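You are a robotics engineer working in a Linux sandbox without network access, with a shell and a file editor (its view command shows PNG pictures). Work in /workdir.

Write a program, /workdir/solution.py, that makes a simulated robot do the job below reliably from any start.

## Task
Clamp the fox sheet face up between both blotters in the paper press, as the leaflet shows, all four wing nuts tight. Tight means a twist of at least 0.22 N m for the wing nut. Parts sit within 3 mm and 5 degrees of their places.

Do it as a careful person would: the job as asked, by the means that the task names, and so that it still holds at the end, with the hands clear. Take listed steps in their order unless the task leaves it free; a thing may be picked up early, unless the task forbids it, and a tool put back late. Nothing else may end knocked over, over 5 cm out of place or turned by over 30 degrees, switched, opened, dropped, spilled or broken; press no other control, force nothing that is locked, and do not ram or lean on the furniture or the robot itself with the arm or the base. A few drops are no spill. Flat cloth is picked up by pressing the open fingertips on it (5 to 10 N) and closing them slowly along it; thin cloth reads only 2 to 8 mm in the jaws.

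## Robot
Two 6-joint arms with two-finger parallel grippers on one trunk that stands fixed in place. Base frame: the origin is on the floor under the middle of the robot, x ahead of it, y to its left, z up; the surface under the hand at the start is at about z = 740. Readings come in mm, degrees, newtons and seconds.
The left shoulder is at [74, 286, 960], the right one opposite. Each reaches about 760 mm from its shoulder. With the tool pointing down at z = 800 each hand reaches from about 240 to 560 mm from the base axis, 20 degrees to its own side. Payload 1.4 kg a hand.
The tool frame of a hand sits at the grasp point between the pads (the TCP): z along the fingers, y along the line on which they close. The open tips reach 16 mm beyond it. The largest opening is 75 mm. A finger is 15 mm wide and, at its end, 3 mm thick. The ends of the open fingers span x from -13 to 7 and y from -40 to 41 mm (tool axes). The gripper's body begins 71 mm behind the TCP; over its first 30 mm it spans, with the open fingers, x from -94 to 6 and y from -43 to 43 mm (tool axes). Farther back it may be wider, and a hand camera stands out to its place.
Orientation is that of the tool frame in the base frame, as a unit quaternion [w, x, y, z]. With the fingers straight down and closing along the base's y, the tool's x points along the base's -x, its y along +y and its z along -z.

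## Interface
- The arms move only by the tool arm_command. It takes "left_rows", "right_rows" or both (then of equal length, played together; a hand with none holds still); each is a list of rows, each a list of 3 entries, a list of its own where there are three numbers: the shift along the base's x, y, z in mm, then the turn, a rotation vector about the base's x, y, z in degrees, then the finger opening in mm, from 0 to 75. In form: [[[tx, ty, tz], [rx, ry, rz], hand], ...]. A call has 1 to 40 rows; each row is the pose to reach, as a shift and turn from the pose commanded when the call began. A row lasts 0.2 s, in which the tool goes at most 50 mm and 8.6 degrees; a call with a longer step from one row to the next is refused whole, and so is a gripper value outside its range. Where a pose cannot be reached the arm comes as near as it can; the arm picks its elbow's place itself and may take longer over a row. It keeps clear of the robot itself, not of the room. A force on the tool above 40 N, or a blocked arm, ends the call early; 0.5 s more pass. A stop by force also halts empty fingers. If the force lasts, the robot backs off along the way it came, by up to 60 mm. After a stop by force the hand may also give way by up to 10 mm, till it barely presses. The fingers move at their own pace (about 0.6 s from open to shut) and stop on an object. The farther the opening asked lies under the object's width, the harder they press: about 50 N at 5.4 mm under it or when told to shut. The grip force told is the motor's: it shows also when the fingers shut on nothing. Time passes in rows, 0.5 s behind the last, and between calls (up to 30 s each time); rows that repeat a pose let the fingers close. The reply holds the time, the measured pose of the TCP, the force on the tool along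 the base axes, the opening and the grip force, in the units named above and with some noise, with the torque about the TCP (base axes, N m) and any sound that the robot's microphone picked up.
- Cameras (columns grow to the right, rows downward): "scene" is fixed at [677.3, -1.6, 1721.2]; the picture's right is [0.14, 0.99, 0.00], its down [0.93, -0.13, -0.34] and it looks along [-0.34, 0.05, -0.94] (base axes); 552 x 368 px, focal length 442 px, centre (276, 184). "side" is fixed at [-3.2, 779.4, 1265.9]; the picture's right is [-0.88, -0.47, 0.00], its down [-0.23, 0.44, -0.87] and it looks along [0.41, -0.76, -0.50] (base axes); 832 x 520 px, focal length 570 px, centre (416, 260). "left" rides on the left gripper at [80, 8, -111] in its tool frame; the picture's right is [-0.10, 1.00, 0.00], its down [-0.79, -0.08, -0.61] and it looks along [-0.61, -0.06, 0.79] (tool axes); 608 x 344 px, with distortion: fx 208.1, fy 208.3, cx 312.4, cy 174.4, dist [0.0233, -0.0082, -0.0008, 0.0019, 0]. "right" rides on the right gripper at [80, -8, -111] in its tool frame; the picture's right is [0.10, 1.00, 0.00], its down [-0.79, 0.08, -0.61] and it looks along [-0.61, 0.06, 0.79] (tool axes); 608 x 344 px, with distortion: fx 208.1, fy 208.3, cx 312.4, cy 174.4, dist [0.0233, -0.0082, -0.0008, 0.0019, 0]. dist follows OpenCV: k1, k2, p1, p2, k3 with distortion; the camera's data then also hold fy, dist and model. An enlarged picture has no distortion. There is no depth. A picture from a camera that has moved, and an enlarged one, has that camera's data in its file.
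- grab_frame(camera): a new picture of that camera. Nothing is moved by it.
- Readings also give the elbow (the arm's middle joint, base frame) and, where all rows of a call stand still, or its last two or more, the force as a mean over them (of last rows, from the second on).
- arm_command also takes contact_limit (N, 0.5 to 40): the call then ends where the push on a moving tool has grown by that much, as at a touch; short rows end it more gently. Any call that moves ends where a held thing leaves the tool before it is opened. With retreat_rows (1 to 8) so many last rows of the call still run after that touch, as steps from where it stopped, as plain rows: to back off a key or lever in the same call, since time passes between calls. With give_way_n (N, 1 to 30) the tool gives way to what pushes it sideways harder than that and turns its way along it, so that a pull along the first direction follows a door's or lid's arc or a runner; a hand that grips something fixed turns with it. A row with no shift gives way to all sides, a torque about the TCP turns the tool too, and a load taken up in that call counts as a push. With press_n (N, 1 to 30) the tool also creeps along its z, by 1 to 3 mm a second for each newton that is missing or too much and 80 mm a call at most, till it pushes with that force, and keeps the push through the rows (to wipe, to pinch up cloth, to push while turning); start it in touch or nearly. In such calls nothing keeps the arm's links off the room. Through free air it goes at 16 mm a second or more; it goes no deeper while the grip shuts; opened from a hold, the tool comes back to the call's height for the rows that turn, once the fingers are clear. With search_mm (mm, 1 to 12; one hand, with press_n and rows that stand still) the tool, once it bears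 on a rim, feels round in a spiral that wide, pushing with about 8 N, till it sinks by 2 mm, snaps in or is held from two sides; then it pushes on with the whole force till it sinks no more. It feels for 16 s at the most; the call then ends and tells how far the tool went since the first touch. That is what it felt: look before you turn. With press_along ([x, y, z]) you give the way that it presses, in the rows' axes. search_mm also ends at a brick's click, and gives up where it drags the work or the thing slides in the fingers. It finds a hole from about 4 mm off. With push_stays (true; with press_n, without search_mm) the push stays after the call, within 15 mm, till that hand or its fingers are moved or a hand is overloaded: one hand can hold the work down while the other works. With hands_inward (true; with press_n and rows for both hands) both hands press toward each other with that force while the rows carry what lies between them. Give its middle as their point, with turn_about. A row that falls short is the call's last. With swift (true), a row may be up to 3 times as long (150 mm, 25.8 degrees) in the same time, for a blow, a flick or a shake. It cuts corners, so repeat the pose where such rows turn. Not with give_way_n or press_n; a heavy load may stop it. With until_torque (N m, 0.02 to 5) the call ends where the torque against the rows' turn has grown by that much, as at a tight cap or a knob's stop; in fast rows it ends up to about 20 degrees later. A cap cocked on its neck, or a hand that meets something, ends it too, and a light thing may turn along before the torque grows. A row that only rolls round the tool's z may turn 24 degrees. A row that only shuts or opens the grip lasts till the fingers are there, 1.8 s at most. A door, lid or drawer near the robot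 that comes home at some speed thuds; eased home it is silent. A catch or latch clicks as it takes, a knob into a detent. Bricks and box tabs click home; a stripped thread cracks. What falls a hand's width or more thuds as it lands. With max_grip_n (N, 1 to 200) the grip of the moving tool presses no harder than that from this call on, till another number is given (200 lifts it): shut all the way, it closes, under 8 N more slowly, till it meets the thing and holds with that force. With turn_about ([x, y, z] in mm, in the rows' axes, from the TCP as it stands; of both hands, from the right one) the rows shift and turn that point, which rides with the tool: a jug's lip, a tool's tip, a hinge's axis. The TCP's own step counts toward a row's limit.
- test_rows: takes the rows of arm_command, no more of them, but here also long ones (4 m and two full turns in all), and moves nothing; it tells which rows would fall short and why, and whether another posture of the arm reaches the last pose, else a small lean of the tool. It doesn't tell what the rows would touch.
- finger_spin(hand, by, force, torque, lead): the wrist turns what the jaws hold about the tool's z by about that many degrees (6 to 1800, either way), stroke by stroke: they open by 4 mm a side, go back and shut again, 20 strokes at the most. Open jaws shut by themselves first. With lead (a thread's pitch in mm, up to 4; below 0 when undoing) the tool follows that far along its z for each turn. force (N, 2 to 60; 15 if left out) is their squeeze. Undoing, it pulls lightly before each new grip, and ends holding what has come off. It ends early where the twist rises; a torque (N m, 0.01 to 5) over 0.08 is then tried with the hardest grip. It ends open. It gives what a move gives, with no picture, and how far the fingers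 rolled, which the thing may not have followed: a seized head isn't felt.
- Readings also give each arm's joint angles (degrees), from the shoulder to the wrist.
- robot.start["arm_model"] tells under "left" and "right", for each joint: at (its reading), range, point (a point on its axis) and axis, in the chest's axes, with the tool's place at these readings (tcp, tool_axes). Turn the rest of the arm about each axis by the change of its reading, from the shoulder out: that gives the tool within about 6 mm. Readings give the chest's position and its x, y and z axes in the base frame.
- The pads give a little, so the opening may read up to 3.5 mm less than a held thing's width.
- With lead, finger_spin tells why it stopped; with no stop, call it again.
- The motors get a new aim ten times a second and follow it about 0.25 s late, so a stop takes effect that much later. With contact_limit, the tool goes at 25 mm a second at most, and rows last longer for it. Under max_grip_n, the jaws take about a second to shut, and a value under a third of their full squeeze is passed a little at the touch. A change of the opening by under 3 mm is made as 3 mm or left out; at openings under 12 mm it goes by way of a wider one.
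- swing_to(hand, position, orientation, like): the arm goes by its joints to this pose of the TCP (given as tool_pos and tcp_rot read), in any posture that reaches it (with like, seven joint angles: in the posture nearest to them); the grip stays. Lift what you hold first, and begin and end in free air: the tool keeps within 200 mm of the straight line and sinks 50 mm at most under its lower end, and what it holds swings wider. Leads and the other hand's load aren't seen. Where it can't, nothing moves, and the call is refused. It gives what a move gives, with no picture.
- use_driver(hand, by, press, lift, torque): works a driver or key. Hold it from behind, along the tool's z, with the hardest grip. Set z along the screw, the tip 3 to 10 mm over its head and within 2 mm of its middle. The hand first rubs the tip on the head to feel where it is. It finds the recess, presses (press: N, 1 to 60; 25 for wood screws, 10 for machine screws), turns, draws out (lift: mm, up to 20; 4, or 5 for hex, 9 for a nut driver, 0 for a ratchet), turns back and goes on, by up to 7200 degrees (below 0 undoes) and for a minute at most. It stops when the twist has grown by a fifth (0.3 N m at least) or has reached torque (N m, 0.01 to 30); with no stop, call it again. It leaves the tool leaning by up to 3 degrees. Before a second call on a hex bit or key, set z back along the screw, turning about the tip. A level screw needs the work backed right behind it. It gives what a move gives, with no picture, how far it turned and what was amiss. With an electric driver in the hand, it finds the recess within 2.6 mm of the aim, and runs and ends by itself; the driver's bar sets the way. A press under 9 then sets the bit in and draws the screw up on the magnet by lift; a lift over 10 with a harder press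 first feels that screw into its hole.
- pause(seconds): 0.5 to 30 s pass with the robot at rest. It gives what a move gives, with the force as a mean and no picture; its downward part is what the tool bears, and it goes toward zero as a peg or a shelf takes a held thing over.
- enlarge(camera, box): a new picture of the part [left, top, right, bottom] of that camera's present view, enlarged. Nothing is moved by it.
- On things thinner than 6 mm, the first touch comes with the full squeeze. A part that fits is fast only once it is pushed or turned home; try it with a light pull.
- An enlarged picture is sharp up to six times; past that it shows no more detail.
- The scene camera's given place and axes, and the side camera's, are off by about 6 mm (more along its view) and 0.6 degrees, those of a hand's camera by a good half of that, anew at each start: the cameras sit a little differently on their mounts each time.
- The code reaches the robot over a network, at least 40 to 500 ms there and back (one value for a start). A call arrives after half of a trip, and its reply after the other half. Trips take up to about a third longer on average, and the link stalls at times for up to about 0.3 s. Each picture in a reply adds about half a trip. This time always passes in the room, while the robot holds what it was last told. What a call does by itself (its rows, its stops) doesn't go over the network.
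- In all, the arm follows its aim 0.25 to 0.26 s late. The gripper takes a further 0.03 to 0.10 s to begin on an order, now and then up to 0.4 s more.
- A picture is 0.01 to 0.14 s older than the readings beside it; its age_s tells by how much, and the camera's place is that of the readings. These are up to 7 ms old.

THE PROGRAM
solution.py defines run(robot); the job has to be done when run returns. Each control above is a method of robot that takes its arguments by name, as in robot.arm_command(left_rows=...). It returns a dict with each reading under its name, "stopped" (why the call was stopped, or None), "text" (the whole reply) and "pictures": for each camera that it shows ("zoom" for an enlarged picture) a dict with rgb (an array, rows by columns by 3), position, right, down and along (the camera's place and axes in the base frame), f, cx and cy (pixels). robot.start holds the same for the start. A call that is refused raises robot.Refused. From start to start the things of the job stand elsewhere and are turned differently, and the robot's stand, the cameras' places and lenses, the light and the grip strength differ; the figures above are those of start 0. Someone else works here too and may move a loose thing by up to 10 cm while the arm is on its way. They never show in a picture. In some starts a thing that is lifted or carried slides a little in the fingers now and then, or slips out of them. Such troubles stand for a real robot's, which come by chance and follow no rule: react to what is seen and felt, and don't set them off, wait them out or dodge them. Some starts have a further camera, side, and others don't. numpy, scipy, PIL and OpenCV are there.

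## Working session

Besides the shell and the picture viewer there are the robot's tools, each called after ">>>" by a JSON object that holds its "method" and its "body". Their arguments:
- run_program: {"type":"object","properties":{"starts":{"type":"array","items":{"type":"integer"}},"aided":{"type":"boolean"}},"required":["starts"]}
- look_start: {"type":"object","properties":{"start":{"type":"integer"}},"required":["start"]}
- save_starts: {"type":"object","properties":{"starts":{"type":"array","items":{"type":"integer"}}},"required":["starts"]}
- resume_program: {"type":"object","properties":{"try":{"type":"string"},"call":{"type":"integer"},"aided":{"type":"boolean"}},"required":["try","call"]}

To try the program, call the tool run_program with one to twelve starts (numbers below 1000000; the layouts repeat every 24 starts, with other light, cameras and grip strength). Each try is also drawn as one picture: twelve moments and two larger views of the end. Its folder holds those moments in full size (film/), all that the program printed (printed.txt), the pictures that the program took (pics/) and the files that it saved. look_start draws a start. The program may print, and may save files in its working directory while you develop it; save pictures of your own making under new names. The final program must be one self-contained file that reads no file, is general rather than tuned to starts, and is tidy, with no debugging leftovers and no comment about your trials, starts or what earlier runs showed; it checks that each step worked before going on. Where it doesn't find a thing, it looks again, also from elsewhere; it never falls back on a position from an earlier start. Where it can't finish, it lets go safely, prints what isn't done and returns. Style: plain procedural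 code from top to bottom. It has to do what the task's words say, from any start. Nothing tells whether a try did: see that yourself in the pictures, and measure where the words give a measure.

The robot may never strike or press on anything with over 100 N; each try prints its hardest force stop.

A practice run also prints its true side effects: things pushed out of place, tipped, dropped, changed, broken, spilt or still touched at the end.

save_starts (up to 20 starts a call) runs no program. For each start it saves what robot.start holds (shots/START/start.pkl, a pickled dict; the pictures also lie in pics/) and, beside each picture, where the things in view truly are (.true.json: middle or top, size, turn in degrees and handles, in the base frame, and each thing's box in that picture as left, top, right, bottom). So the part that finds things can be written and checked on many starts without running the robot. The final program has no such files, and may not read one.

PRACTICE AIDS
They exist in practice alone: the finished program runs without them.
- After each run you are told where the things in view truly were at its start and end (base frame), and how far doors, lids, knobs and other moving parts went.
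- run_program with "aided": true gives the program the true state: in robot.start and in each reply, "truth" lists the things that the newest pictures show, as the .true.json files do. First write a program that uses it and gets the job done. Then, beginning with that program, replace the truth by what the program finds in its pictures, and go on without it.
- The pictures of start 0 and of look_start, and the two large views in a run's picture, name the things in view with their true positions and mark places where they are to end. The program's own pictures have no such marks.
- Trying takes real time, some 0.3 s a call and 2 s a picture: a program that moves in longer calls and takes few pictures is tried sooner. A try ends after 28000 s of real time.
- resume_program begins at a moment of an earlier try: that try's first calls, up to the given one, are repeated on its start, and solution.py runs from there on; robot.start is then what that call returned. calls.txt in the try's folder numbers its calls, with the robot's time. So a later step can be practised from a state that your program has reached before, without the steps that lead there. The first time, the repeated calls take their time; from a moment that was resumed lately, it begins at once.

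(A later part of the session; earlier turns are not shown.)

>>> {"method": "run_program", "body": {"starts": [0], "aided": true}}

```text
start 0: the program ran to its end; ended at 4 s after 9 calls; force stops 0; side effects: none; picture: runs/003_start0/film.png
truly, at the start (base frame, mm): press base middle [503.0, 34.0, 776.0], turned -87.0 degrees; blotter middle [483.0, -158.0, 815.0], turned 90.0 degrees; fox sheet middle [483.0, -111.0, 805.0], turned -90.0 degrees; blotter middle [483.0, -208.0, 815.0], turned 90.0 degrees; press plate middle [469.0, 273.0, 767.0], turned -3.0 degrees; spacer washer middle [349.0, 74.0, 752.0], turned 48.0 degrees; spacer washer middle [344.0, 22.0, 752.0], turned -143.0 degrees; spacer washer middle [281.0, 168.0, 752.0], turned 123.0 degrees; spacer washer middle [295.0, 432.0, 752.0], turned 133.0 degrees; wing nut middle [342.0, -73.0, 756.0], turned 87.0 degrees; wing nut middle [326.0, -122.0, 758.0], turned 175.0 degrees; wing nut middle [326.0, -184.0, 758.0], turned -170.0 degrees; wing nut middle [326.0, -246.0, 758.0], turned -155.0 degrees; press drawing board middle [438.0, 100.0, 744.0], turned -90.0 degrees; sheet holder middle [483.0, -160.0, 762.0], turned -90.0 degrees
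truly, at the end (base frame, mm): press base middle [503.0, 34.0, 776.0], turned -87.0 degrees; blotter middle [483.0, -158.0, 815.0], turned 90.0 degrees; fox sheet middle [483.0, -111.0, 805.0], turned -90.0 degrees; blotter middle [483.0, -208.0, 815.0], turned 90.0 degrees; press plate middle [469.0, 273.0, 767.0], turned -3.0 degrees; spacer washer middle [349.0, 74.0, 752.0], turned 48.0 degrees; spacer washer middle [344.0, 22.0, 752.0], turned -143.0 degrees; spacer washer middle [281.0, 168.0, 752.0], turned 123.0 degrees; spacer washer middle [295.0, 432.0, 752.0], turned 133.0 degrees; wing nut middle [342.0, -73.0, 756.0], turned 87.0 degrees; wing nut middle [326.0, -122.0, 758.0], turned 175.0 degrees; wing nut middle [326.0, -184.0, 758.0], turned -170.0 degrees; wing nut middle [326.0, -246.0, 758.0], turned -155.0 degrees; press drawing board middle [438.0, 100.0, 744.0], turned -90.0 degrees; sheet holder middle [483.0, -160.0, 762.0], turned -90.0 degrees
 times; it has an f, cx and cy of its own ['stopped', 'text', '5.47 times; it has an f, cx and cy of its own', 'truth', 'pictures']
leaf3 (520, 832, 3) {'position': array([  -3.2,  779.4, 1265.9]), 'right': array([-0.8822, -0.4709,  0.    ]), 'down': array([-0.2349,  0.4401, -0.8667]), 'along': array([ 0.4081, -0.7646, -0.4988]), 'f': 2468.3, 'cx': 1243.7, 'cy': 433.3, 'age_s': 0.088} 4.33 times; it has an f, cx and cy of its own ['stopped', 'text', '4.33 times; it has an f, cx and cy of its own', 'truth', 'pictures']
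nuts (520, 832, 3) {'position': array([  -3.2,  779.4, 1265.9]), 'right': array([-0.8822, -0.4709,  0.    ]), 'down': array([-0.2349,  0.4401, -0.8667]), 'along': array([ 0.4081, -0.7646, -0.4988]), 'f': 2692.7, 'cx': 160.7, 'cy': 330.9, 'age_s': 0.097} 4.73 times; it has an f, cx and cy of its own ['stopped', 'text', '4.73 times; it has an f, cx and cy of its own', 'truth', 'pictures']
base (520, 832, 3) {'position': array([  -3.2,  779.4, 1265.9]), 'right': array([-0.8822, -0.4709,  0.    ]), 'down': array([-0.2349,  0.4401, -0.8667]), 'along': array([ 0.4081, -0.7646, -0.4988]), 'f': 1742.3, 'cx': 541.4, 'cy': 367.1, 'age_s': 0.105} 3.06 times; it has an f, cx and cy of its own ['stopped', 'text', '3.06 times; it has an f, cx and cy of its own', 'truth', 'pictures']
nuts2 (368, 552, 3) {'position': array([ 6.7730e+02, -1.6000e+00,  1.7212e+03]), 'right': array([0.1412, 0.99  , 0.    ]), 'down': array([ 0.9303, -0.1327, -0.3419]), 'along': array([-0.3385,  0.0483, -0.9397]), 'f': 2218.1, 'cx': 732.7, 'cy': 128.8, 'age_s': 0.097} 5.02 times; it has an f, cx and cy of its own ['stopped', 'text', '5.02 times; it has an f, cx and cy of its own', 'truth', 'pictures']
base2 (368, 552, 3) {'position': array([ 6.7730e+02, -1.6000e+00,  1.7212e+03]), 'right': array([0.1412, 0.99  , 0.    ]), 'down': array([ 0.9303, -0.1327, -0.3419]), 'along': array([-0.3385,  0.0483, -0.9397]), 'f': 1161.8, 'cx': 272.1, 'cy': -15.8, 'age_s': 0.116} 2.63 times; it has an f, cx and cy of its own ['stopped', 'text', '2.63 times; it has an f, cx and cy of its own', 'truth', 'pictures']
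nuts3 (346, 608, 3) {'position': array([ 187.9,   59.1, 1082.9]), 'right': array([ 0.1002,  0.995 , -0.0032]), 'down': array([ 0.7798, -0.0765,  0.6214]), 'along': array([ 0.6181, -0.0648, -0.7835]), 'f': 800.1, 'cx': 808.9, 'cy': 304.0, 'age_s': 0.043} 3.84 times; it has an f, cx and cy of its own ['stopped', 'text', '3.84 times; it has an f, cx and cy of its own', 'truth', 'pictures']
```

```bash
cd /workdir; ls runs/003_start0 runs/003_start0/*/; cat runs/003_start0/calls.txt | head; cd runs/003_start0; python3 -c "
import cv2,numpy as np,glob
f=lambda n:cv2.imread(glob.glob('**/'+n+'.png',recursive=True)[0])
cv2.imwrite('/workdir/pics/m.png',np.vstack([np.hstack([f('leaf'),f('leaf1')]),np.hstack([f('leaf2'),f('leaf3')]),np.hstack([f('nuts'),f('base')])]))
"
```

```text
runs/003_start0:
base.png
base2.png
calls.txt
film
film.png
leaf.png
leaf1.png
leaf2.png
leaf3.png
nuts.png
nuts2.png
nuts3.png
pics
printed.txt
solution.py

runs/003_start0/film/:
00_0s.png
01_0s.png
02_0s.png
03_0s.png
04_0s.png
05_0s.png
06_4s.png
07_4s.png
08_4s.png
09_4s.png
10_4s.png
11_4s.png

runs/003_start0/pics/:
000_left.json
000_left.png
000_right.json
000_right.png
000_scene.json
000_scene.png
000_side.json
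000_side.png
001_zoom.json
001_zoom.png
002_zoom.json
002_zoom.png
003_zoom.json
003_zoom.png
004_zoom.json
004_zoom.png
005_zoom.json
005_zoom.png
006_zoom.json
006_zoom.png
007_zoom.json
007_zoom.png
008_zoom.json
008_zoom.png
009_zoom.json
009_zoom.png
1 0.2 s enlarge
2 0.6 s enlarge
3 1.0 s enlarge
4 1.5 s enlarge
5 1.9 s enlarge
6 2.3 s enlarge
7 2.8 s enlarge
8 3.2 s enlarge
9 3.6 s enlarge
```

View /workdir/pics/m.png

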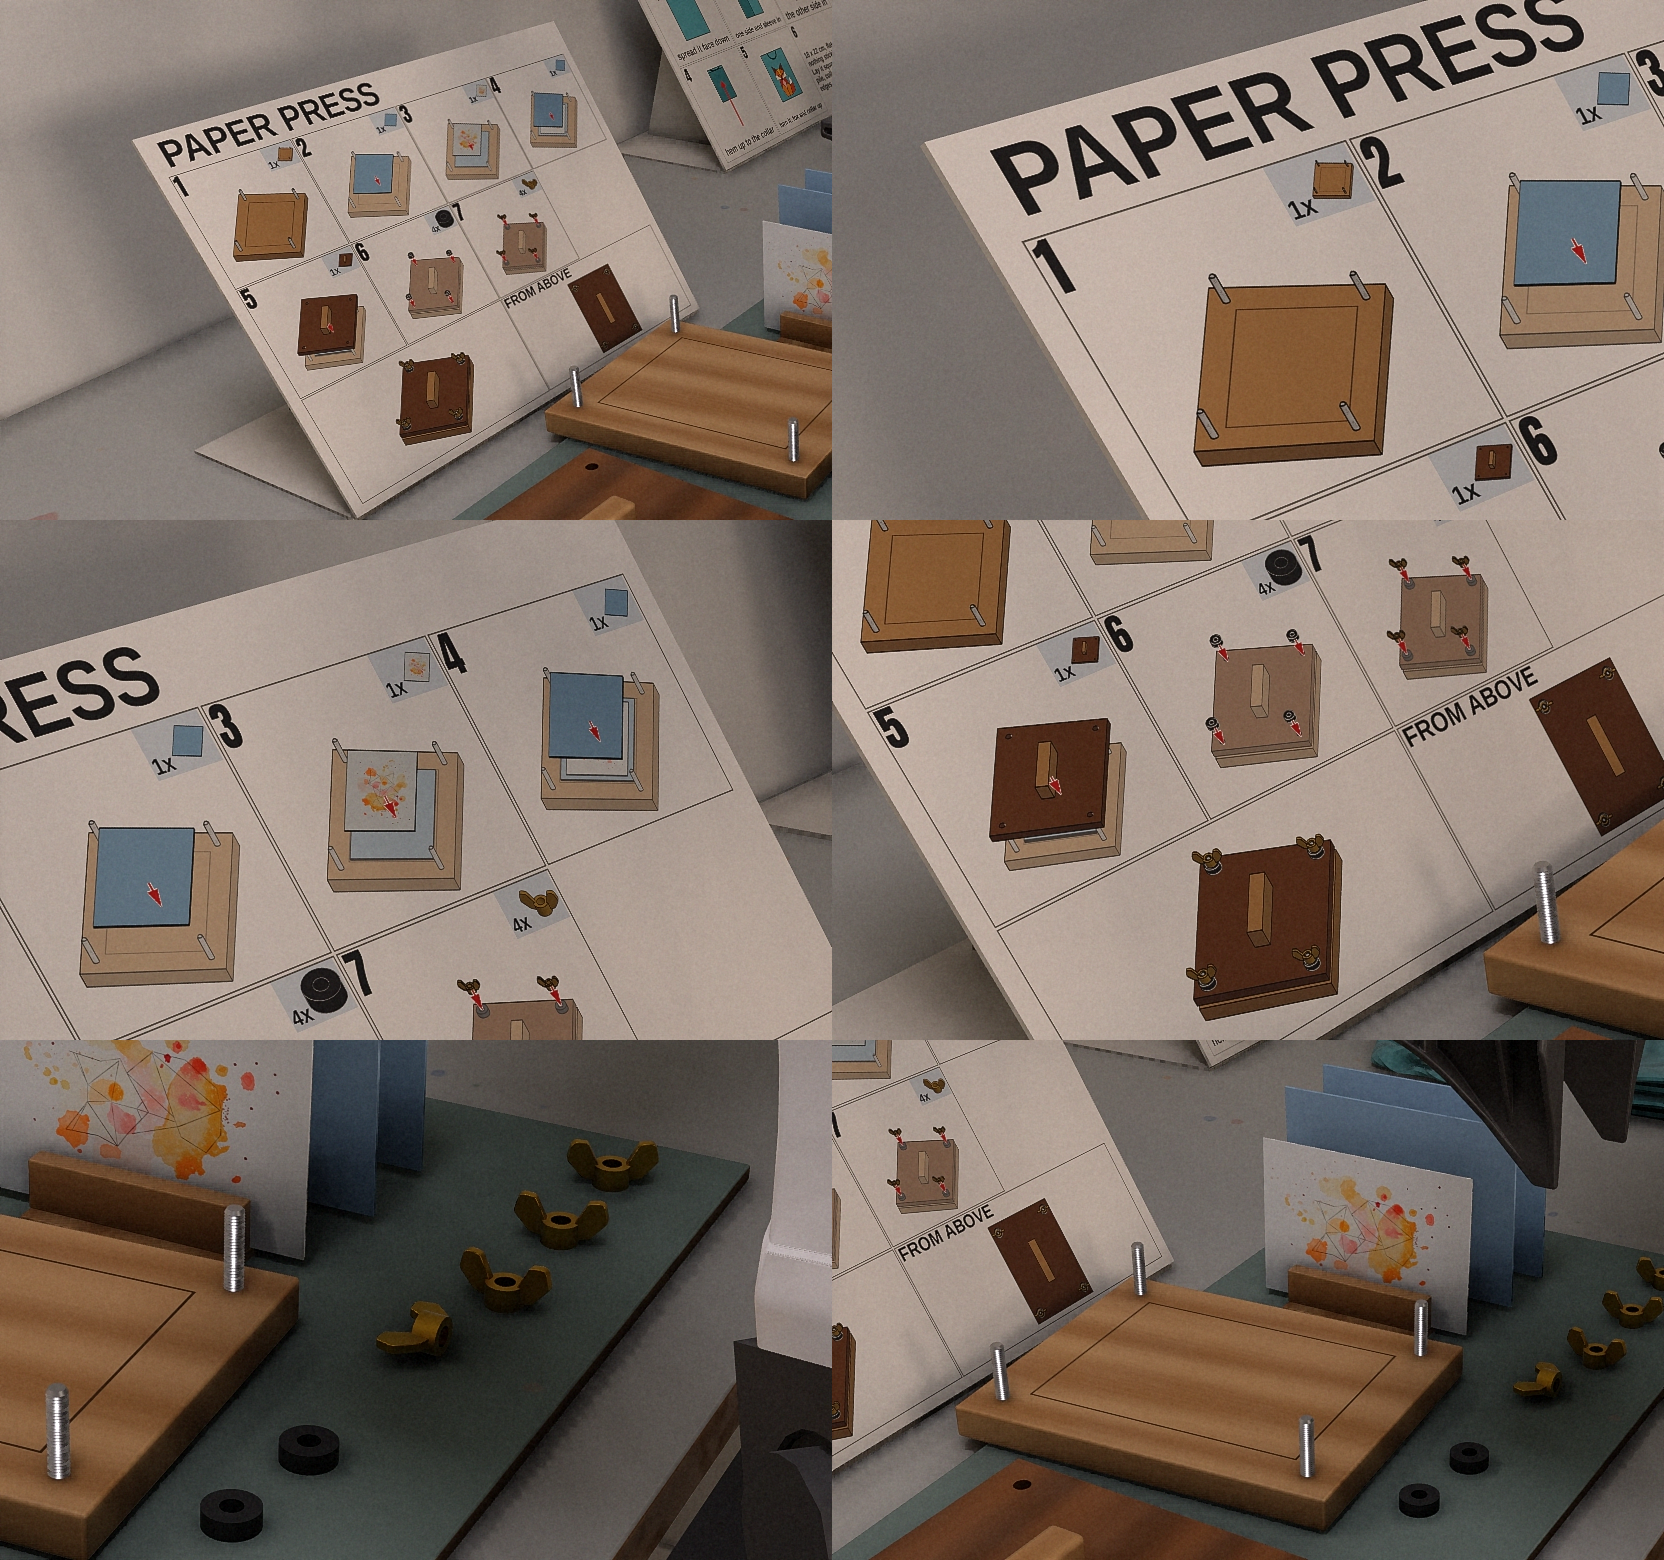

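```bash
cd /workdir; cat > solution.py <<'E'
import numpy as np, cv2, time, os, sys, pickle
def run(robot):
    print(os.getcwd(), os.listdir('.'), sys.version, os.cpu_count())
    t=time.time()
    r=robot.arm_command(left_rows=[[[10*i,10*i,-5*i],[0,0,0],75] for i in range(1,11)])
    print(time.time()-t, r['text'], list(r.keys()), list(r['pictures']))
    t=time.time()
    r=robot.pause(seconds=1)
    print(time.time()-t, r['text'], list(r.keys()), list(r['pictures']))
    t=time.time()
    r=robot.grab_frame(camera='left')
    print(time.time()-t, r['text'], list(r.keys()), list(r['pictures']))
    t=time.time()
    r=robot.test_rows(left_rows=[[[300,0,-100],[0,0,0],75]])
    print(time.time()-t, r['text'], list(r.keys()), list(r['pictures']))
    t=time.time()
    r=robot.swing_to(hand='left',position=[400,200,900],orientation=[0,0,1,0])
    print(time.time()-t, r['text'], list(r.keys()), list(r['pictures']))
    t=time.time()
    r=robot.finger_spin(hand='left',by=360,force=10,lead=1.25)
    print(time.time()-t, r['text'], list(r.keys()), list(r['pictures']))
    t=time.time()
    r=robot.arm_command(left_rows=[[[0,0,0],[0,0,0],0]]*3)
    r=robot.grab_frame(camera='left')
    r=robot.enlarge(camera='left',box=[200,100,420,224])
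    r=robot.enlarge(camera='side',box=[200,0,620,260])
    print(time.time()-t, r['text'], list(r.keys()), list(r['pictures']))
E
```

```text
(no output)
```

>>> {"method": "run_program", "body": {"starts": [0]}}

```text
start 0: the program ran to its end; ended at 16 s after 10 calls; force stops 0; side effects: none; picture: runs/004_start0/film.png
truly, at the start (base frame, mm): press base middle [503.0, 34.0, 776.0], turned -87.0 degrees; blotter middle [483.0, -158.0, 815.0], turned 90.0 degrees; fox sheet middle [483.0, -111.0, 805.0], turned -90.0 degrees; blotter middle [483.0, -208.0, 815.0], turned 90.0 degrees; press plate middle [469.0, 273.0, 767.0], turned -3.0 degrees; spacer washer middle [349.0, 74.0, 752.0], turned 48.0 degrees; spacer washer middle [344.0, 22.0, 752.0], turned -143.0 degrees; spacer washer middle [281.0, 168.0, 752.0], turned 123.0 degrees; spacer washer middle [295.0, 432.0, 752.0], turned 133.0 degrees; wing nut middle [342.0, -73.0, 756.0], turned 87.0 degrees; wing nut middle [326.0, -122.0, 758.0], turned 175.0 degrees; wing nut middle [326.0, -184.0, 758.0], turned -170.0 degrees; wing nut middle [326.0, -246.0, 758.0], turned -155.0 degrees; press drawing board middle [438.0, 100.0, 744.0], turned -90.0 degrees; sheet holder middle [483.0, -160.0, 762.0], turned -90.0 degrees
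truly, at the end (base frame, mm): press base middle [503.0, 34.0, 776.0], turned -87.0 degrees; blotter middle [483.0, -158.0, 815.0], turned 90.0 degrees; fox sheet middle [483.0, -111.0, 805.0], turned -90.0 degrees; blotter middle [483.0, -208.0, 815.0], turned 90.0 degrees; press plate middle [469.0, 273.0, 767.0], turned -3.0 degrees; spacer washer middle [349.0, 74.0, 752.0], turned 48.0 degrees; spacer washer middle [344.0, 22.0, 752.0], turned -143.0 degrees; spacer washer middle [281.0, 168.0, 752.0], turned 123.0 degrees; spacer washer middle [295.0, 432.0, 752.0], turned 133.0 degrees; wing nut middle [342.0, -73.0, 756.0], turned 87.0 degrees; wing nut middle [326.0, -122.0, 758.0], turned 175.0 degrees; wing nut middle [326.0, -184.0, 758.0], turned -170.0 degrees; wing nut middle [326.0, -246.0, 758.0], turned -155.0 degrees; press drawing board middle [438.0, 100.0, 744.0], turned -90.0 degrees; sheet holder middle [483.0, -160.0, 762.0], turned -90.0 degrees; leaflet middle [749.0, 77.0, 873.0], turned -93.0 degrees
t: [-0.001, -0.001, 1.0, 0.004]
left_wrist_force: [-0.4, -0.7, -0.3]
left_wrist_torque: [0.03, 0.0, 0.04]
left_finger_gap: 75.0
left_grip_force: 0.1
left_joint angles: [14.9, 28.7, 0.0, 86.3, 65.2, 90.4, 14.9]
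left_elbow: [201.9, 262.0, 1192.0]
right_tool_pos: [289.6, -164.6, 1031.6]
right_tcp_rot: [0.001, -0.002, 1.0, 0.004]
right_wrist_force: [0.3, -0.4, -0.8]
right_wrist_torque: [0.01, 0.01, 0.01]
right_finger_gap: 75.0
right_grip_force: 0.1
right_joint angles: [26.1, 8.1, 0.0, 84.1, 87.5, 89.6, 26.0]
right_elbow: [110.8, -275.1, 1221.1]
chest position: [-0.0, -0.2, 960.1]
chest axes: [[1.0, 0.0, 0.0], [0.0, 1.0, 0.0], [0.0, 0.0, 1.0]] ['stopped', 'text', 'time_s', 'left_tool_pos', 'left_tcp_rot', 'left_wrist_force', 'left_wrist_torque', 'left_finger_gap', 'left_grip_force', 'left_joint angles', 'left_elbow', 'right_tool_pos', 'right_tcp_rot', 'right_wrist_force', 'right_wrist_torque', 'right_finger_gap', 'right_grip_force', 'right_joint angles', 'right_elbow', 'chest position', 'chest axes', 'pictures'] []
3.531787157058716 time_s: 13.3
left_tool_pos: [398.5, 199.9, 901.4]
left_tcp_rot: [0.0, -0.002, 1.0, 0.002]
left_wrist_force: [-1.2, 1.0, -1.2]
left_mean force: [-0.97, 0.21, -0.14]
left_wrist_torque: [0.04, 0.01, -0.02]
left_finger_gap: 0.0
left_grip_force: 9.4
left_joint angles: [14.7, 29.0, 0.0, 86.0, 65.0, 90.2, 15.0]
left_elbow: [203.0, 262.0, 1191.1]
right_tool_pos: [289.7, -164.7, 1031.6]
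right_tcp_rot: [0.001, -0.001, 1.0, 0.004]
right_wrist_force: [-0.4, 0.7, 0.3]
right_mean force: [0.05, 0.16, 0.06]
right_wrist_torque: [0.02, -0.01, 0.0]
right_finger_gap: 75.0
right_grip_force: 0.2
right_joint angles: [26.1, 8.1, 0.0, 84.1, 87.5, 89.6, 26.0]
right_elbow: [110.8, -275.1, 1221.1]
chest position: [-0.0, -0.2, 960.1]
chest axes: [[1.0, 0.0, 0.0], [0.0, 1.0, 0.0], [0.0, 0.0, 1.0]]
fingers rolled: 0.0
strokes: 0
stopped: the jaws are shut, and hold nothing ['stopped', 'text', 'time_s', 'left_tool_pos', 'left_tcp_rot', 'left_wrist_force', 'left_mean force', 'left_wrist_torque', 'left_finger_gap', 'left_grip_force', 'left_joint angles', 'left_elbow', 'right_tool_pos', 'right_tcp_rot', 'right_wrist_force', 'right_mean force', 'right_wrist_torque', 'right_finger_gap', 'right_grip_force', 'right_joint angles', 'right_elbow', 'chest position', 'chest axes', 'fingers rolled', 'strokes', 'pictures'] []
2.663964033126831 1.98 times; it has an f, cx and cy of its own ['stopped', 'text', '1.98 times; it has an f, cx and cy of its own', 'pictures'] ['zoom']
```

```bash
cd /workdir; d=$(ls -d runs/* | tail -1); cat $d/printed.txt; ls $d/pics; cat $d/calls.txt
```

```text
/workdir/runs/004_start0 ['.link', 'solution.py', 'printed.txt', 'pics'] 3.13.15 (main, Aug  5 2026, 12:25:43) [GCC 15.3.0] 2
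1.3244240283966064 time_s: 2.7
left_tool_pos: [365.5, 151.8, 924.3]
left_tcp_rot: [0.004, 0.002, 1.0, 0.003]
left_wrist_force: [-0.4, 0.3, -0.4]
left_wrist_torque: [0.04, 0.0, 0.02]
left_finger_gap: 75.0
left_grip_force: 0.1
left_joint angles: [23.3, 24.4, 0.0, 87.5, 67.9, 90.6, 23.1]
left_elbow: [178.0, 249.0, 1201.2]
right_tool_pos: [289.7, -164.7, 1031.6]
right_tcp_rot: [0.001, -0.001, 1.0, 0.004]
right_wrist_force: [-0.4, -0.2, -0.3]
right_wrist_torque: [-0.04, 0.0, 0.0]
right_finger_gap: 75.0
right_grip_force: 0.1
right_joint angles: [26.1, 8.1, 0.0, 84.1, 87.5, 89.6, 26.0]
right_elbow: [110.8, -275.1, 1221.1]
left joints allow a turn about the tool's z of: [150.0, -90.0]
chest position: [-0.0, -0.2, 960.1]
chest axes: [[1.0, 0.0, 0.0], [0.0, 1.0, 0.0], [0.0, 0.0, 1.0]] ['stopped', 'text', 'time_s', 'left_tool_pos', 'left_tcp_rot', 'left_wrist_force', 'left_wrist_torque', 'left_finger_gap', 'left_grip_force', 'left_joint angles', 'left_elbow', 'right_tool_pos', 'right_tcp_rot', 'right_wrist_force', 'right_wrist_torque', 'right_finger_gap', 'right_grip_force', 'right_joint angles', 'right_elbow', "left joints allow a turn about the tool's z of", 'chest position', 'chest axes', 'pictures'] []
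0.7927465438842773 time_s: 4.5
left_tool_pos: [365.7, 151.9, 924.3]
left_tcp_rot: [0.004, 0.002, 1.0, 0.003]
left_wrist_force: [-1.4, -0.6, 0.5]
left_mean force: [-1.11, 0.33, -0.39]
left_wrist_torque: [-0.02, -0.03, 0.01]
left_finger_gap: 75.0
left_grip_force: 0.1
left_joint angles: [23.3, 24.4, 0.0, 87.4, 67.9, 90.6, 23.1]
left_elbow: [177.9, 249.2, 1199.9]
right_tool_pos: [289.7, -164.7, 1031.6]
right_tcp_rot: [0.001, -0.001, 1.0, 0.004]
right_wrist_force: [-0.2, -0.1, 0.5]
right_mean force: [0.05, 0.06, 0.12]
right_wrist_torque: [-0.02, 0.01, -0.01]
right_finger_gap: 75.0
right_grip_force: 0.0
right_joint angles: [26.1, 8.1, 0.0, 84.1, 87.5, 89.6, 26.0]
right_elbow: [110.8, -275.1, 1221.1]
chest position: [-0.0, -0.2, 960.1]
chest axes: [[1.0, 0.0, 0.0], [0.0, 1.0, 0.0], [0.0, 0.0, 1.0]] ['stopped', 'text', 'time_s', 'left_tool_pos', 'left_tcp_rot', 'left_wrist_force', 'left_mean force', 'left_wrist_torque', 'left_finger_gap', 'left_grip_force', 'left_joint angles', 'left_elbow', 'right_tool_pos', 'right_tcp_rot', 'right_wrist_force', 'right_mean force', 'right_wrist_torque', 'right_finger_gap', 'right_grip_force', 'right_joint angles', 'right_elbow', 'chest position', 'chest axes', 'pictures'] []
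0.560999870300293 taken ['stopped', 'text', 'taken', 'pictures'] ['left']
0.2398993968963623 left hand would fall short: row 1 (row 1: joint 4 at its end (1 is at the shoulder); short by 171.0 mm and 0.0 degrees; no clear posture reaches the last pose from here) ['stopped', 'text', 'left hand would fall short', 'pictures'] []
0.6072025299072266 time_s: 6.3
left_tool_pos: [396.4, 200.3, 902.0]
left_tcp_rot: [-0.001, -0.001, 1.0, 0.004]
left_wrist_force: [-0.4, -0.7, -0.3]
left_wrist_torque: [0.03, 0.0, 0.04]
left_finger_gap: 75.0
left_grip_force: 0.1
left_joint angles: [14.9, 28.7, 0.0, 86.3, 65.2, 90.4, 14.9]
left_elbow: [201.9, 262.0, 1192.0]
right_tool_pos: [289.6, -164.6, 1031.6]
right_tcp_rot: [0.001, -0.002, 1.0, 0.004]
right_wrist_force: [0.3, -0.4, -0.8]
right_wrist_torque: [0.01, 0.01, 0.01]
right_finger_gap: 75.0
right_grip_force: 0.1
right_joint angles: [26.1, 8.1, 0.0, 84.1, 87.5, 89.6, 26.0]
right_elbow: [110.8, -275.1, 1221.1]
chest position: [-0.0, -0.2, 960.1]
chest axes: [[1.0, 0.0, 0.0], [0.0, 1.0, 0.0], [0.0, 0.0, 1.0]] ['stopped', 'text', 'time_s', 'left_tool_pos', 'left_tcp_rot', 'left_wrist_force', 'left_wrist_torque', 'left_finger_gap', 'left_grip_force', 'left_joint angles', 'left_elbow', 'right_tool_pos', 'right_tcp_rot', 'right_wrist_force', 'right_wrist_torque', 'right_finger_gap', 'right_grip_force', 'right_joint angles', 'right_elbow', 'chest position', 'chest axes', 'pictures'] []
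3.531787157058716 time_s: 13.3
left_tool_pos: [398.5, 199.9, 901.4]
left_tcp_rot: [0.0, -0.002, 1.0, 0.002]
left_wrist_force: [-1.2, 1.0, -1.2]
left_mean force: [-0.97, 0.21, -0.14]
left_wrist_torque: [0.04, 0.01, -0.02]
left_finger_gap: 0.0
left_grip_force: 9.4
left_joint angles: [14.7, 29.0, 0.0, 86.0, 65.0, 90.2, 15.0]
left_elbow: [203.0, 262.0, 1191.1]
right_tool_pos: [289.7, -164.7, 1031.6]
right_tcp_rot: [0.001, -0.001, 1.0, 0.004]
right_wrist_force: [-0.4, 0.7, 0.3]
right_mean force: [0.05, 0.16, 0.06]
right_wrist_torque: [0.02, -0.01, 0.0]
right_finger_gap: 75.0
right_grip_force: 0.2
right_joint angles: [26.1, 8.1, 0.0, 84.1, 87.5, 89.6, 26.0]
right_elbow: [110.8, -275.1, 1221.1]
chest position: [-0.0, -0.2, 960.1]
chest axes: [[1.0, 0.0, 0.0], [0.0, 1.0, 0.0], [0.0, 0.0, 1.0]]
fingers rolled: 0.0
strokes: 0
stopped: the jaws are shut, and hold nothing ['stopped', 'text', 'time_s', 'left_tool_pos', 'left_tcp_rot', 'left_wrist_force', 'left_mean force', 'left_wrist_torque', 'left_finger_gap', 'left_grip_force', 'left_joint angles', 'left_elbow', 'right_tool_pos', 'right_tcp_rot', 'right_wrist_force', 'right_mean force', 'right_wrist_torque', 'right_finger_gap', 'right_grip_force', 'right_joint angles', 'right_elbow', 'chest position', 'chest axes', 'fingers rolled', 'strokes', 'pictures'] []
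2.663964033126831 1.98 times; it has an f, cx and cy of its own ['stopped', 'text', '1.98 times; it has an f, cx and cy of its own', 'pictures'] ['zoom']
000_left.json
000_left.png
000_right.json
000_right.png
000_scene.json
000_scene.png
000_side.json
000_side.png
003_left.json
003_left.png
010_left.json
010_left.png
011_zoom.json
011_zoom.png
012_zoom.json
012_zoom.png
1 2.7 s arm_command
2 4.5 s pause
3 4.8 s grab_frame
4 5.2 s test_rows
5 6.3 s swing_to
6 13.3 s finger_spin
7 14.8 s arm_command
8 15.0 s grab_frame
9 15.4 s enlarge
10 15.8 s enlarge
```

```bash
cd /workdir; cat > mm.py <<'E'
import sys,cv2,numpy as np
# usage: mm.py ncols scale files...
nc=int(sys.argv[1]); sc=float(sys.argv[2])
ims=[]
for f in sys.argv[3:]:
    im=cv2.imread(f)
    if im is None: print('missing',f); continue
    if sc!=1: im=cv2.resize(im,None,fx=sc,fy=sc,interpolation=cv2.INTER_AREA if sc<1 else cv2.INTER_CUBIC)
    cv2.putText(im,f.split('/')[-1][:-4],(3,14),0,0.45,(0,255,255),1); ims.append(im)
H=max(i.shape[0] for i in ims);W=max(i.shape[1] for i in ims)
ims=[cv2.copyMakeBorder(i,0,H-i.shape[0],0,W-i.shape[1],0) for i in ims]
while len(ims)%nc: ims.append(ims[0]*0)
cv2.imwrite('/workdir/pics/m.png',np.vstack([np.hstack(ims[i:i+nc]) for i in range(0,len(ims),nc)]))
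E
python3 mm.py 2 1 runs/004_start0/pics/{003_left,010_left,011_zoom,012_zoom}.png
```

```text
(no output)
```

View /workdir/pics/m.png

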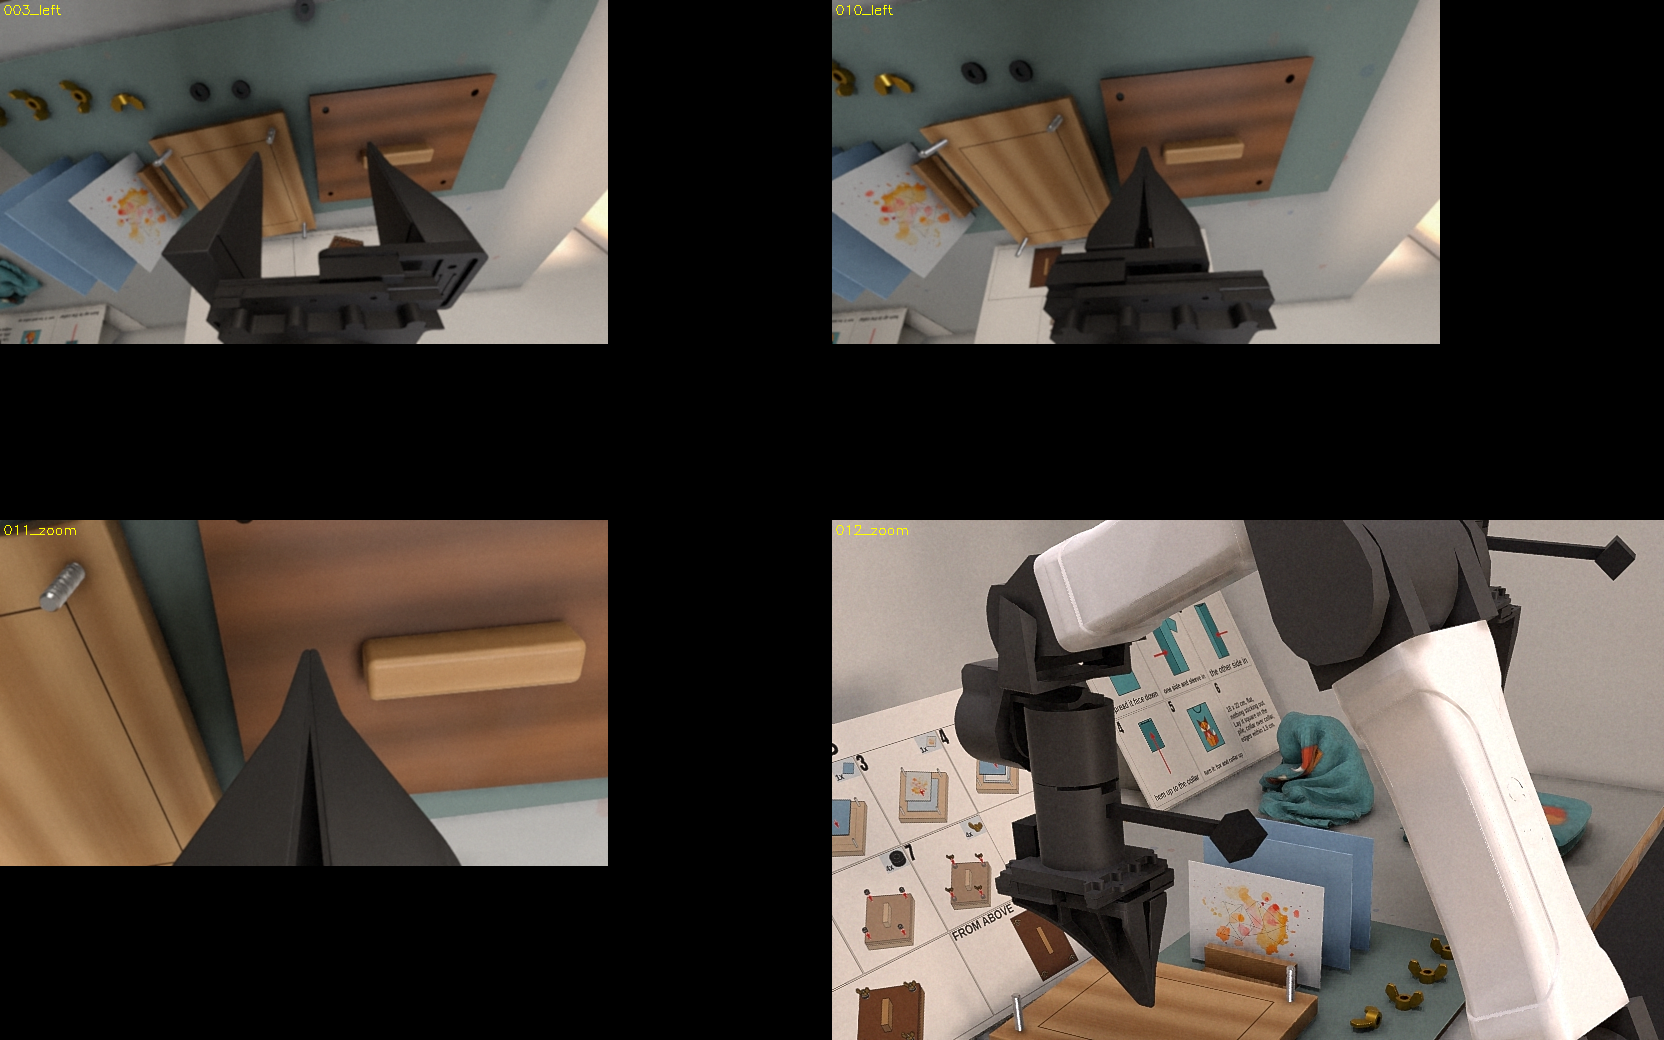

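```bash
cd /workdir; mkdir -p src; python3 - <<'E'
import pickle,numpy as np
from scipy.spatial.transform import Rotation as Rot
np.set_printoptions(precision=2,suppress=True,linewidth=150)
for s in [0,1,2,7]:
  st=pickle.load(open(f'shots/{s}/start.pkl','rb'))
  for h in ['left','right']:
    m=st['arm_model'][h]
    P=np.array(m['point']);A=np.array(m['axis']);q=np.array(m['at'])
    # move to reference config
    ref=np.array([0,0,0,90,90,90,0.])
    R=np.eye(3);t=np.zeros(3);out=[]
    for i in range(7):
        if i==2: continue
        p=R@P[i]+t;a=R@A[i]; out.append(np.r_[p,a])
        Ri=Rot.from_rotvec(np.radians(ref[i]-q[i])*A[i]/np.linalg.norm(A[i])).as_matrix()
        t=R@(P[i]-Ri@P[i])+t;R=R@Ri
    print(s,h,'tcp',R@np.array(m['tcp'])+t,(R@np.array(m['tool_axes']).T).T.ravel())
    if s==0: print(np.array(out))
    else: print(np.array(out)[:,:3].ravel())
E
python3 - <<'E'
import pickle
for s in range(0,40,4):
    st=pickle.load(open(f'/workdir/shots/{s}/start.pkl','rb'))
    print(s,[(c,p['rgb'].shape[:2],p['f'],p['cx'],p['cy'],list(p.get('dist',[]))[:2]) for c,p in st['pictures'].items() if c in('scene','left')])
E
```

```text
0 left tcp [281.   299.98  83.66] [-1. -0.  0.  0.  1. -0. -0. -0. -1.]
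[[ 60.   300.   -40.9    0.     0.    -1.  ]
 [ 80.01 299.96   0.     0.     1.     0.  ]
 [ 79.98 299.95 264.03   0.     1.    -0.  ]
 [325.   299.93 323.94   0.     1.     0.  ]
 [364.53 299.99 249.92   1.    -0.    -0.  ]
 [324.99 299.97 214.63   0.     0.     1.  ]]
0 right tcp [ 280.97 -300.02   83.65] [-1.  0.  0.  0.  1. -0. -0. -0. -1.]
[[  60.   -300.    -40.9     0.      0.      1.  ]
 [  79.95 -299.98   -0.      0.      1.      0.  ]
 [  80.   -299.91  264.02    0.      1.      0.  ]
 [ 324.97 -300.01  323.97    0.      1.     -0.  ]
 [ 364.54 -300.01  249.95   -1.      0.      0.  ]
 [ 325.03 -300.02  214.67   -0.     -0.     -1.  ]]
1 left tcp [281.06 299.97  83.72] [-1.  0. -0.  0.  1. -0.  0. -0. -1.]
[ 60.   300.   -40.9   79.96 299.98   0.    80.01 299.93 263.98 325.03 299.92 324.01 364.53 299.96 250.05 325.03 299.98 214.71]
1 right tcp [ 281.01 -299.99   83.69] [-1. -0.  0.  0.  1. -0. -0. -0. -1.]
[  60.   -300.    -40.9    80.02 -299.99   -0.     79.98 -299.99  264.01  325.   -299.95  323.91  364.54 -300.    249.99  325.07 -299.97  214.71]
2 left tcp [281.04 299.96  83.69] [-1.  0. -0.  0.  1. -0.  0.  0. -1.]
[ 60.   300.   -40.9   79.99 299.99  -0.    80.01 300.02 264.02 324.98 299.96 324.01 364.44 299.99 250.05 324.98 299.94 214.71]
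2 right tcp [ 281.01 -300.     83.74] [-1. -0. -0. -0.  1. -0.  0. -0. -1.]
[  60.   -300.    -40.9    80.01 -299.94    0.     79.96 -299.99  264.05  325.03 -299.95  324.01  364.48 -300.01  250.08  325.04 -300.01  214.71]
7 left tcp [281.03 300.04  83.66] [-1.  0.  0.  0.  1. -0. -0. -0. -1.]
[ 60.   300.   -40.9   80.02 299.95  -0.    79.97 299.99 264.01 325.07 299.96 323.99 364.56 300.   249.97 325.03 300.   214.69]
7 right tcp [ 281.05 -300.07   83.71] [-1.  0.  0.  0.  1.  0.  0.  0. -1.]
[  60.   -300.    -40.9    79.94 -299.96    0.     80.05 -299.98  263.99  325.   -299.93  323.98  364.52 -300.05  250.04  324.98 -300.03  214.68]
0 [('scene', (368, 552), 442.0, 276.0, 184.0, []), ('left', (344, 608), 208.1, 312.4, 174.4, [np.float64(0.0233), np.float64(-0.0082)])]
4 [('scene', (368, 552), 505.5, 276.0, 184.0, []), ('left', (344, 608), 208.1, 312.4, 174.4, [np.float64(0.0233), np.float64(-0.0082)])]
8 [('scene', (368, 552), 439.7, 276.0, 184.0, []), ('left', (344, 608), 208.1, 312.4, 174.4, [np.float64(0.0233), np.float64(-0.0082)])]
12 [('scene', (368, 552), 460.7, 276.0, 184.0, []), ('left', (344, 608), 208.1, 312.4, 174.4, [np.float64(0.0233), np.float64(-0.0082)])]
16 [('scene', (368, 552), 505.5, 276.0, 184.0, []), ('left', (344, 608), 208.1, 312.4, 174.4, [np.float64(0.0233), np.float64(-0.0082)])]
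20 [('scene', (368, 552), 505.5, 276.0, 184.0, []), ('left', (344, 608), 208.1, 312.4, 174.4, [np.float64(0.0233), np.float64(-0.0082)])]
24 [('scene', (368, 552), 386.7, 276.0, 184.0, []), ('left', (344, 608), 208.1, 312.4, 174.4, [np.float64(0.0233), np.float64(-0.0082)])]
28 [('scene', (368, 552), 396.6, 276.0, 184.0, []), ('left', (344, 608), 208.1, 312.4, 174.4, [np.float64(0.0233), np.float64(-0.0082)])]
32 [('scene', (368, 552), 412.5, 276.0, 184.0, []), ('left', (344, 608), 208.1, 312.4, 174.4, [np.float64(0.0233), np.float64(-0.0082)])]
36 [('scene', (368, 552), 484.9, 276.0, 184.0, []), ('left', (344, 608), 208.1, 312.4, 174.4, [np.float64(0.0233), np.float64(-0.0082)])]
```

```bash
cd /workdir; cat > src/kin.py <<'E'
import numpy as np, cv2
from scipy.spatial.transform import Rotation as Rot
FLIP=np.diag([-1.,1.,-1.])
LIM=np.array([[-148,148],[-88,118],[-88,85],[-178,-2],[-88,88],[-118,118.]])
ROOT={'left':np.array([60.,300,960]),'right':np.array([60.,-300,960])}
def rot(axis,deg):
    return Rot.from_rotvec(np.radians(deg)*np.asarray(axis,float)).as_matrix()
X,Y,Z=np.eye(3)
def pose(R,p):
    T=np.eye(4);T[:3,:3]=R;T[:3,3]=p;return T
def fk(hand,a):
    R=rot(Z,a[0]);p=ROOT[hand]+R@[20,0,0]
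    R=R@rot(Y,a[1]);p=p+R@[0,0,264]
    R=R@rot(Y,a[2]);p=p+R@[245,0,60]
    R=R@rot(Y,a[3]);p=p+R@[0,0,-74]
    R=R@rot(X,a[4])@rot(Z,a[5])@FLIP
    return pose(R,p+R@[44,0,166.3])
def ik(hand,T):
    R=T[:3,:3];w=T[:3,3]-R@[44,0,166.3]-ROOT[hand]
    a1=np.degrees(np.arctan2(w[1],w[0]))
    pitch,a5,a6=Rot.from_matrix(rot(Z,-a1)@R@FLIP).as_euler('YXZ',degrees=True)
    v=rot(Z,-a1)@w-[20,0,0]+rot(Y,pitch)@[0,0,74]
    d=np.hypot(v[0],v[2]);L=np.hypot(245,60)
    c=(d*d-264**2-L*L)/(2*264*L)
    bend=np.arccos(np.clip(c,-1,1))
    a2=np.degrees(np.arctan2(v[0],v[2])-np.arctan2(L*np.sin(bend),264+L*np.cos(bend)))
    a3=np.degrees(bend-np.arctan2(245,60))
    a=np.array([a1,a2,a3,pitch-a2-a3,a5,a6])
    return a,264+L-d
def read_pose(r,hand):
    w,x,y,z=r[hand+'_tcp_rot']
    return pose(Rot.from_quat([x,y,z,w]).as_matrix(),r[hand+'_tool_pos'])
def read_q(r,hand):
    j=r[hand+'_joint angles'];s=1 if hand=='left' else -1
    return np.array([-s*j[0],j[1],j[3]-90,j[4]-90,s*(j[5]-90),s*j[6]])
def quat(R):
    x,y,z,w=Rot.from_matrix(R).as_quat();return [float(w),float(x),float(y),float(z)]
def down(yaw=0,lean=0):
    return rot(Z,yaw)@rot(Y,-lean)@FLIP
def rel(A,B):
    return [(B[:3,3]-A[:3,3]).tolist(),Rot.from_matrix(B[:3,:3]@A[:3,:3].T).as_rotvec(degrees=True).tolist()]
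E
cat > solution.py <<'E'
import sys; sys.path.insert(0,'/workdir/src')
from kin import *
import pickle
def run(robot):
    rng=np.random.default_rng(1)
    log=[]
    for hand,c in (('left',[430,180,900]),('right',[400,-200,950])):
        C=pose(down(),c)
        r=robot.swing_to(hand=hand,position=c,orientation=quat(down()))
        log.append((hand,'swing',C,r))
        for k in range(36):
            sc=[15,15,6,6,3,3,1,1,1][k%9]
            d=rng.normal(size=3)*sc*0.6; 
            if k%9==0: d+=np.array(c)-C[:3,3]
            w=rng.normal(size=3)*sc*0.1
            N=pose(Rot.from_rotvec(w,degrees=True).as_matrix()@C[:3,:3],C[:3,3]+d)
            rows=[[(d*f).tolist(),(w*f).tolist(),75] for f in (0.5,1)]
            kind='plain'
            if k>=27:
                kind='dither'
                qn,_=ik(hand,N)
                for amp in (1,-0.8,0.6,-0.45,0.3,-0.15,0):
                    rows.append(rel(C,fk(hand,qn+amp*1.2*np.array([1,1,-1,1,1,1])))+[75])
            r=robot.arm_command(**{hand+'_rows':rows})
            C=N
            log.append((hand,kind,C,r))
            if k%9==8:
                for i in range(3):
                    log.append((hand,'pause',C,robot.pause(seconds=1)))
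        if hand=='left': robot.swing_to(hand=hand,position=[300,400,950],orientation=quat(down()))
    pickle.dump(log,open('log.pkl','wb'))
E
cat > ana1.py <<'E'
import sys; sys.path.insert(0,'/workdir/src')
from kin import *
import pickle
np.set_printoptions(precision=2,suppress=True,linewidth=170,formatter={'float':lambda x:f'{x:5.2f}'})
log=pickle.load(open(sys.argv[1]+'/log.pkl','rb'))
pc=pm=None
for h,k,C,r in log[:int(sys.argv[2])]:
    qc=ik(h,C)[0];T=read_pose(r,h);qm=ik(h,T)[0]
    if pc is None: pc,pm=qc,qm; print(qm,read_q(r,h))
    print(k[:2],'dcmd',qc-pc,'err',qm-qc,'xyz',T[:3,3]-C[:3,3])
    pc,pm=qc,qm
E
```

```text
(no output)
```

>>> {"method": "run_program", "body": {"starts": [9]}}

```text
start 9: the program ran to its end; ended at 141 s after 99 calls; force stops 0; side effects: none; picture: runs/005_start9/film.png
truly, at the start (base frame, mm): press base middle [508.0, 100.0, 776.0], turned -90.0 degrees; blotter middle [533.0, -158.0, 815.0], turned 90.0 degrees; fox sheet middle [533.0, -111.0, 805.0], turned -90.0 degrees; blotter middle [533.0, -208.0, 815.0], turned 90.0 degrees; press plate middle [523.0, 355.0, 767.0], turned -90.0 degrees; spacer washer middle [341.0, 387.0, 752.0], turned 169.0 degrees; spacer washer middle [358.0, 223.0, 752.0], turned 139.0 degrees; spacer washer middle [415.0, 476.0, 752.0], turned 172.0 degrees; spacer washer middle [322.0, 489.0, 749.0], turned 23.0 degrees; wing nut middle [376.0, -60.0, 758.0], turned 160.0 degrees; wing nut middle [376.0, -122.0, 758.0], turned 175.0 degrees; wing nut middle [376.0, -184.0, 758.0], turned -170.0 degrees; wing nut middle [376.0, -246.0, 758.0], turned -155.0 degrees; press drawing board middle [488.0, 100.0, 744.0], turned -90.0 degrees; sheet holder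 middle [533.0, -160.0, 762.0], turned -90.0 degrees
truly, at the end (base frame, mm): press base middle [508.0, 100.0, 776.0], turned -90.0 degrees; blotter middle [533.0, -158.0, 815.0], turned 90.0 degrees; fox sheet middle [533.0, -111.0, 805.0], turned -90.0 degrees; blotter middle [533.0, -208.0, 815.0], turned 90.0 degrees; press plate middle [523.0, 355.0, 767.0], turned -90.0 degrees; spacer washer middle [341.0, 387.0, 752.0], turned 169.0 degrees; spacer washer middle [358.0, 223.0, 752.0], turned 139.0 degrees; spacer washer middle [415.0, 476.0, 752.0], turned 172.0 degrees; spacer washer middle [322.0, 489.0, 749.0], turned 23.0 degrees; wing nut middle [376.0, -60.0, 758.0], turned 160.0 degrees; wing nut middle [376.0, -122.0, 758.0], turned 175.0 degrees; wing nut middle [376.0, -184.0, 758.0], turned -170.0 degrees; wing nut middle [376.0, -246.0, 758.0], turned -155.0 degrees; sheet holder middle [533.0, -160.0, 762.0], turned -90.0 degrees; press drawing board middle [488.0, 100.0, 744.0], turned -90.0 degrees
```

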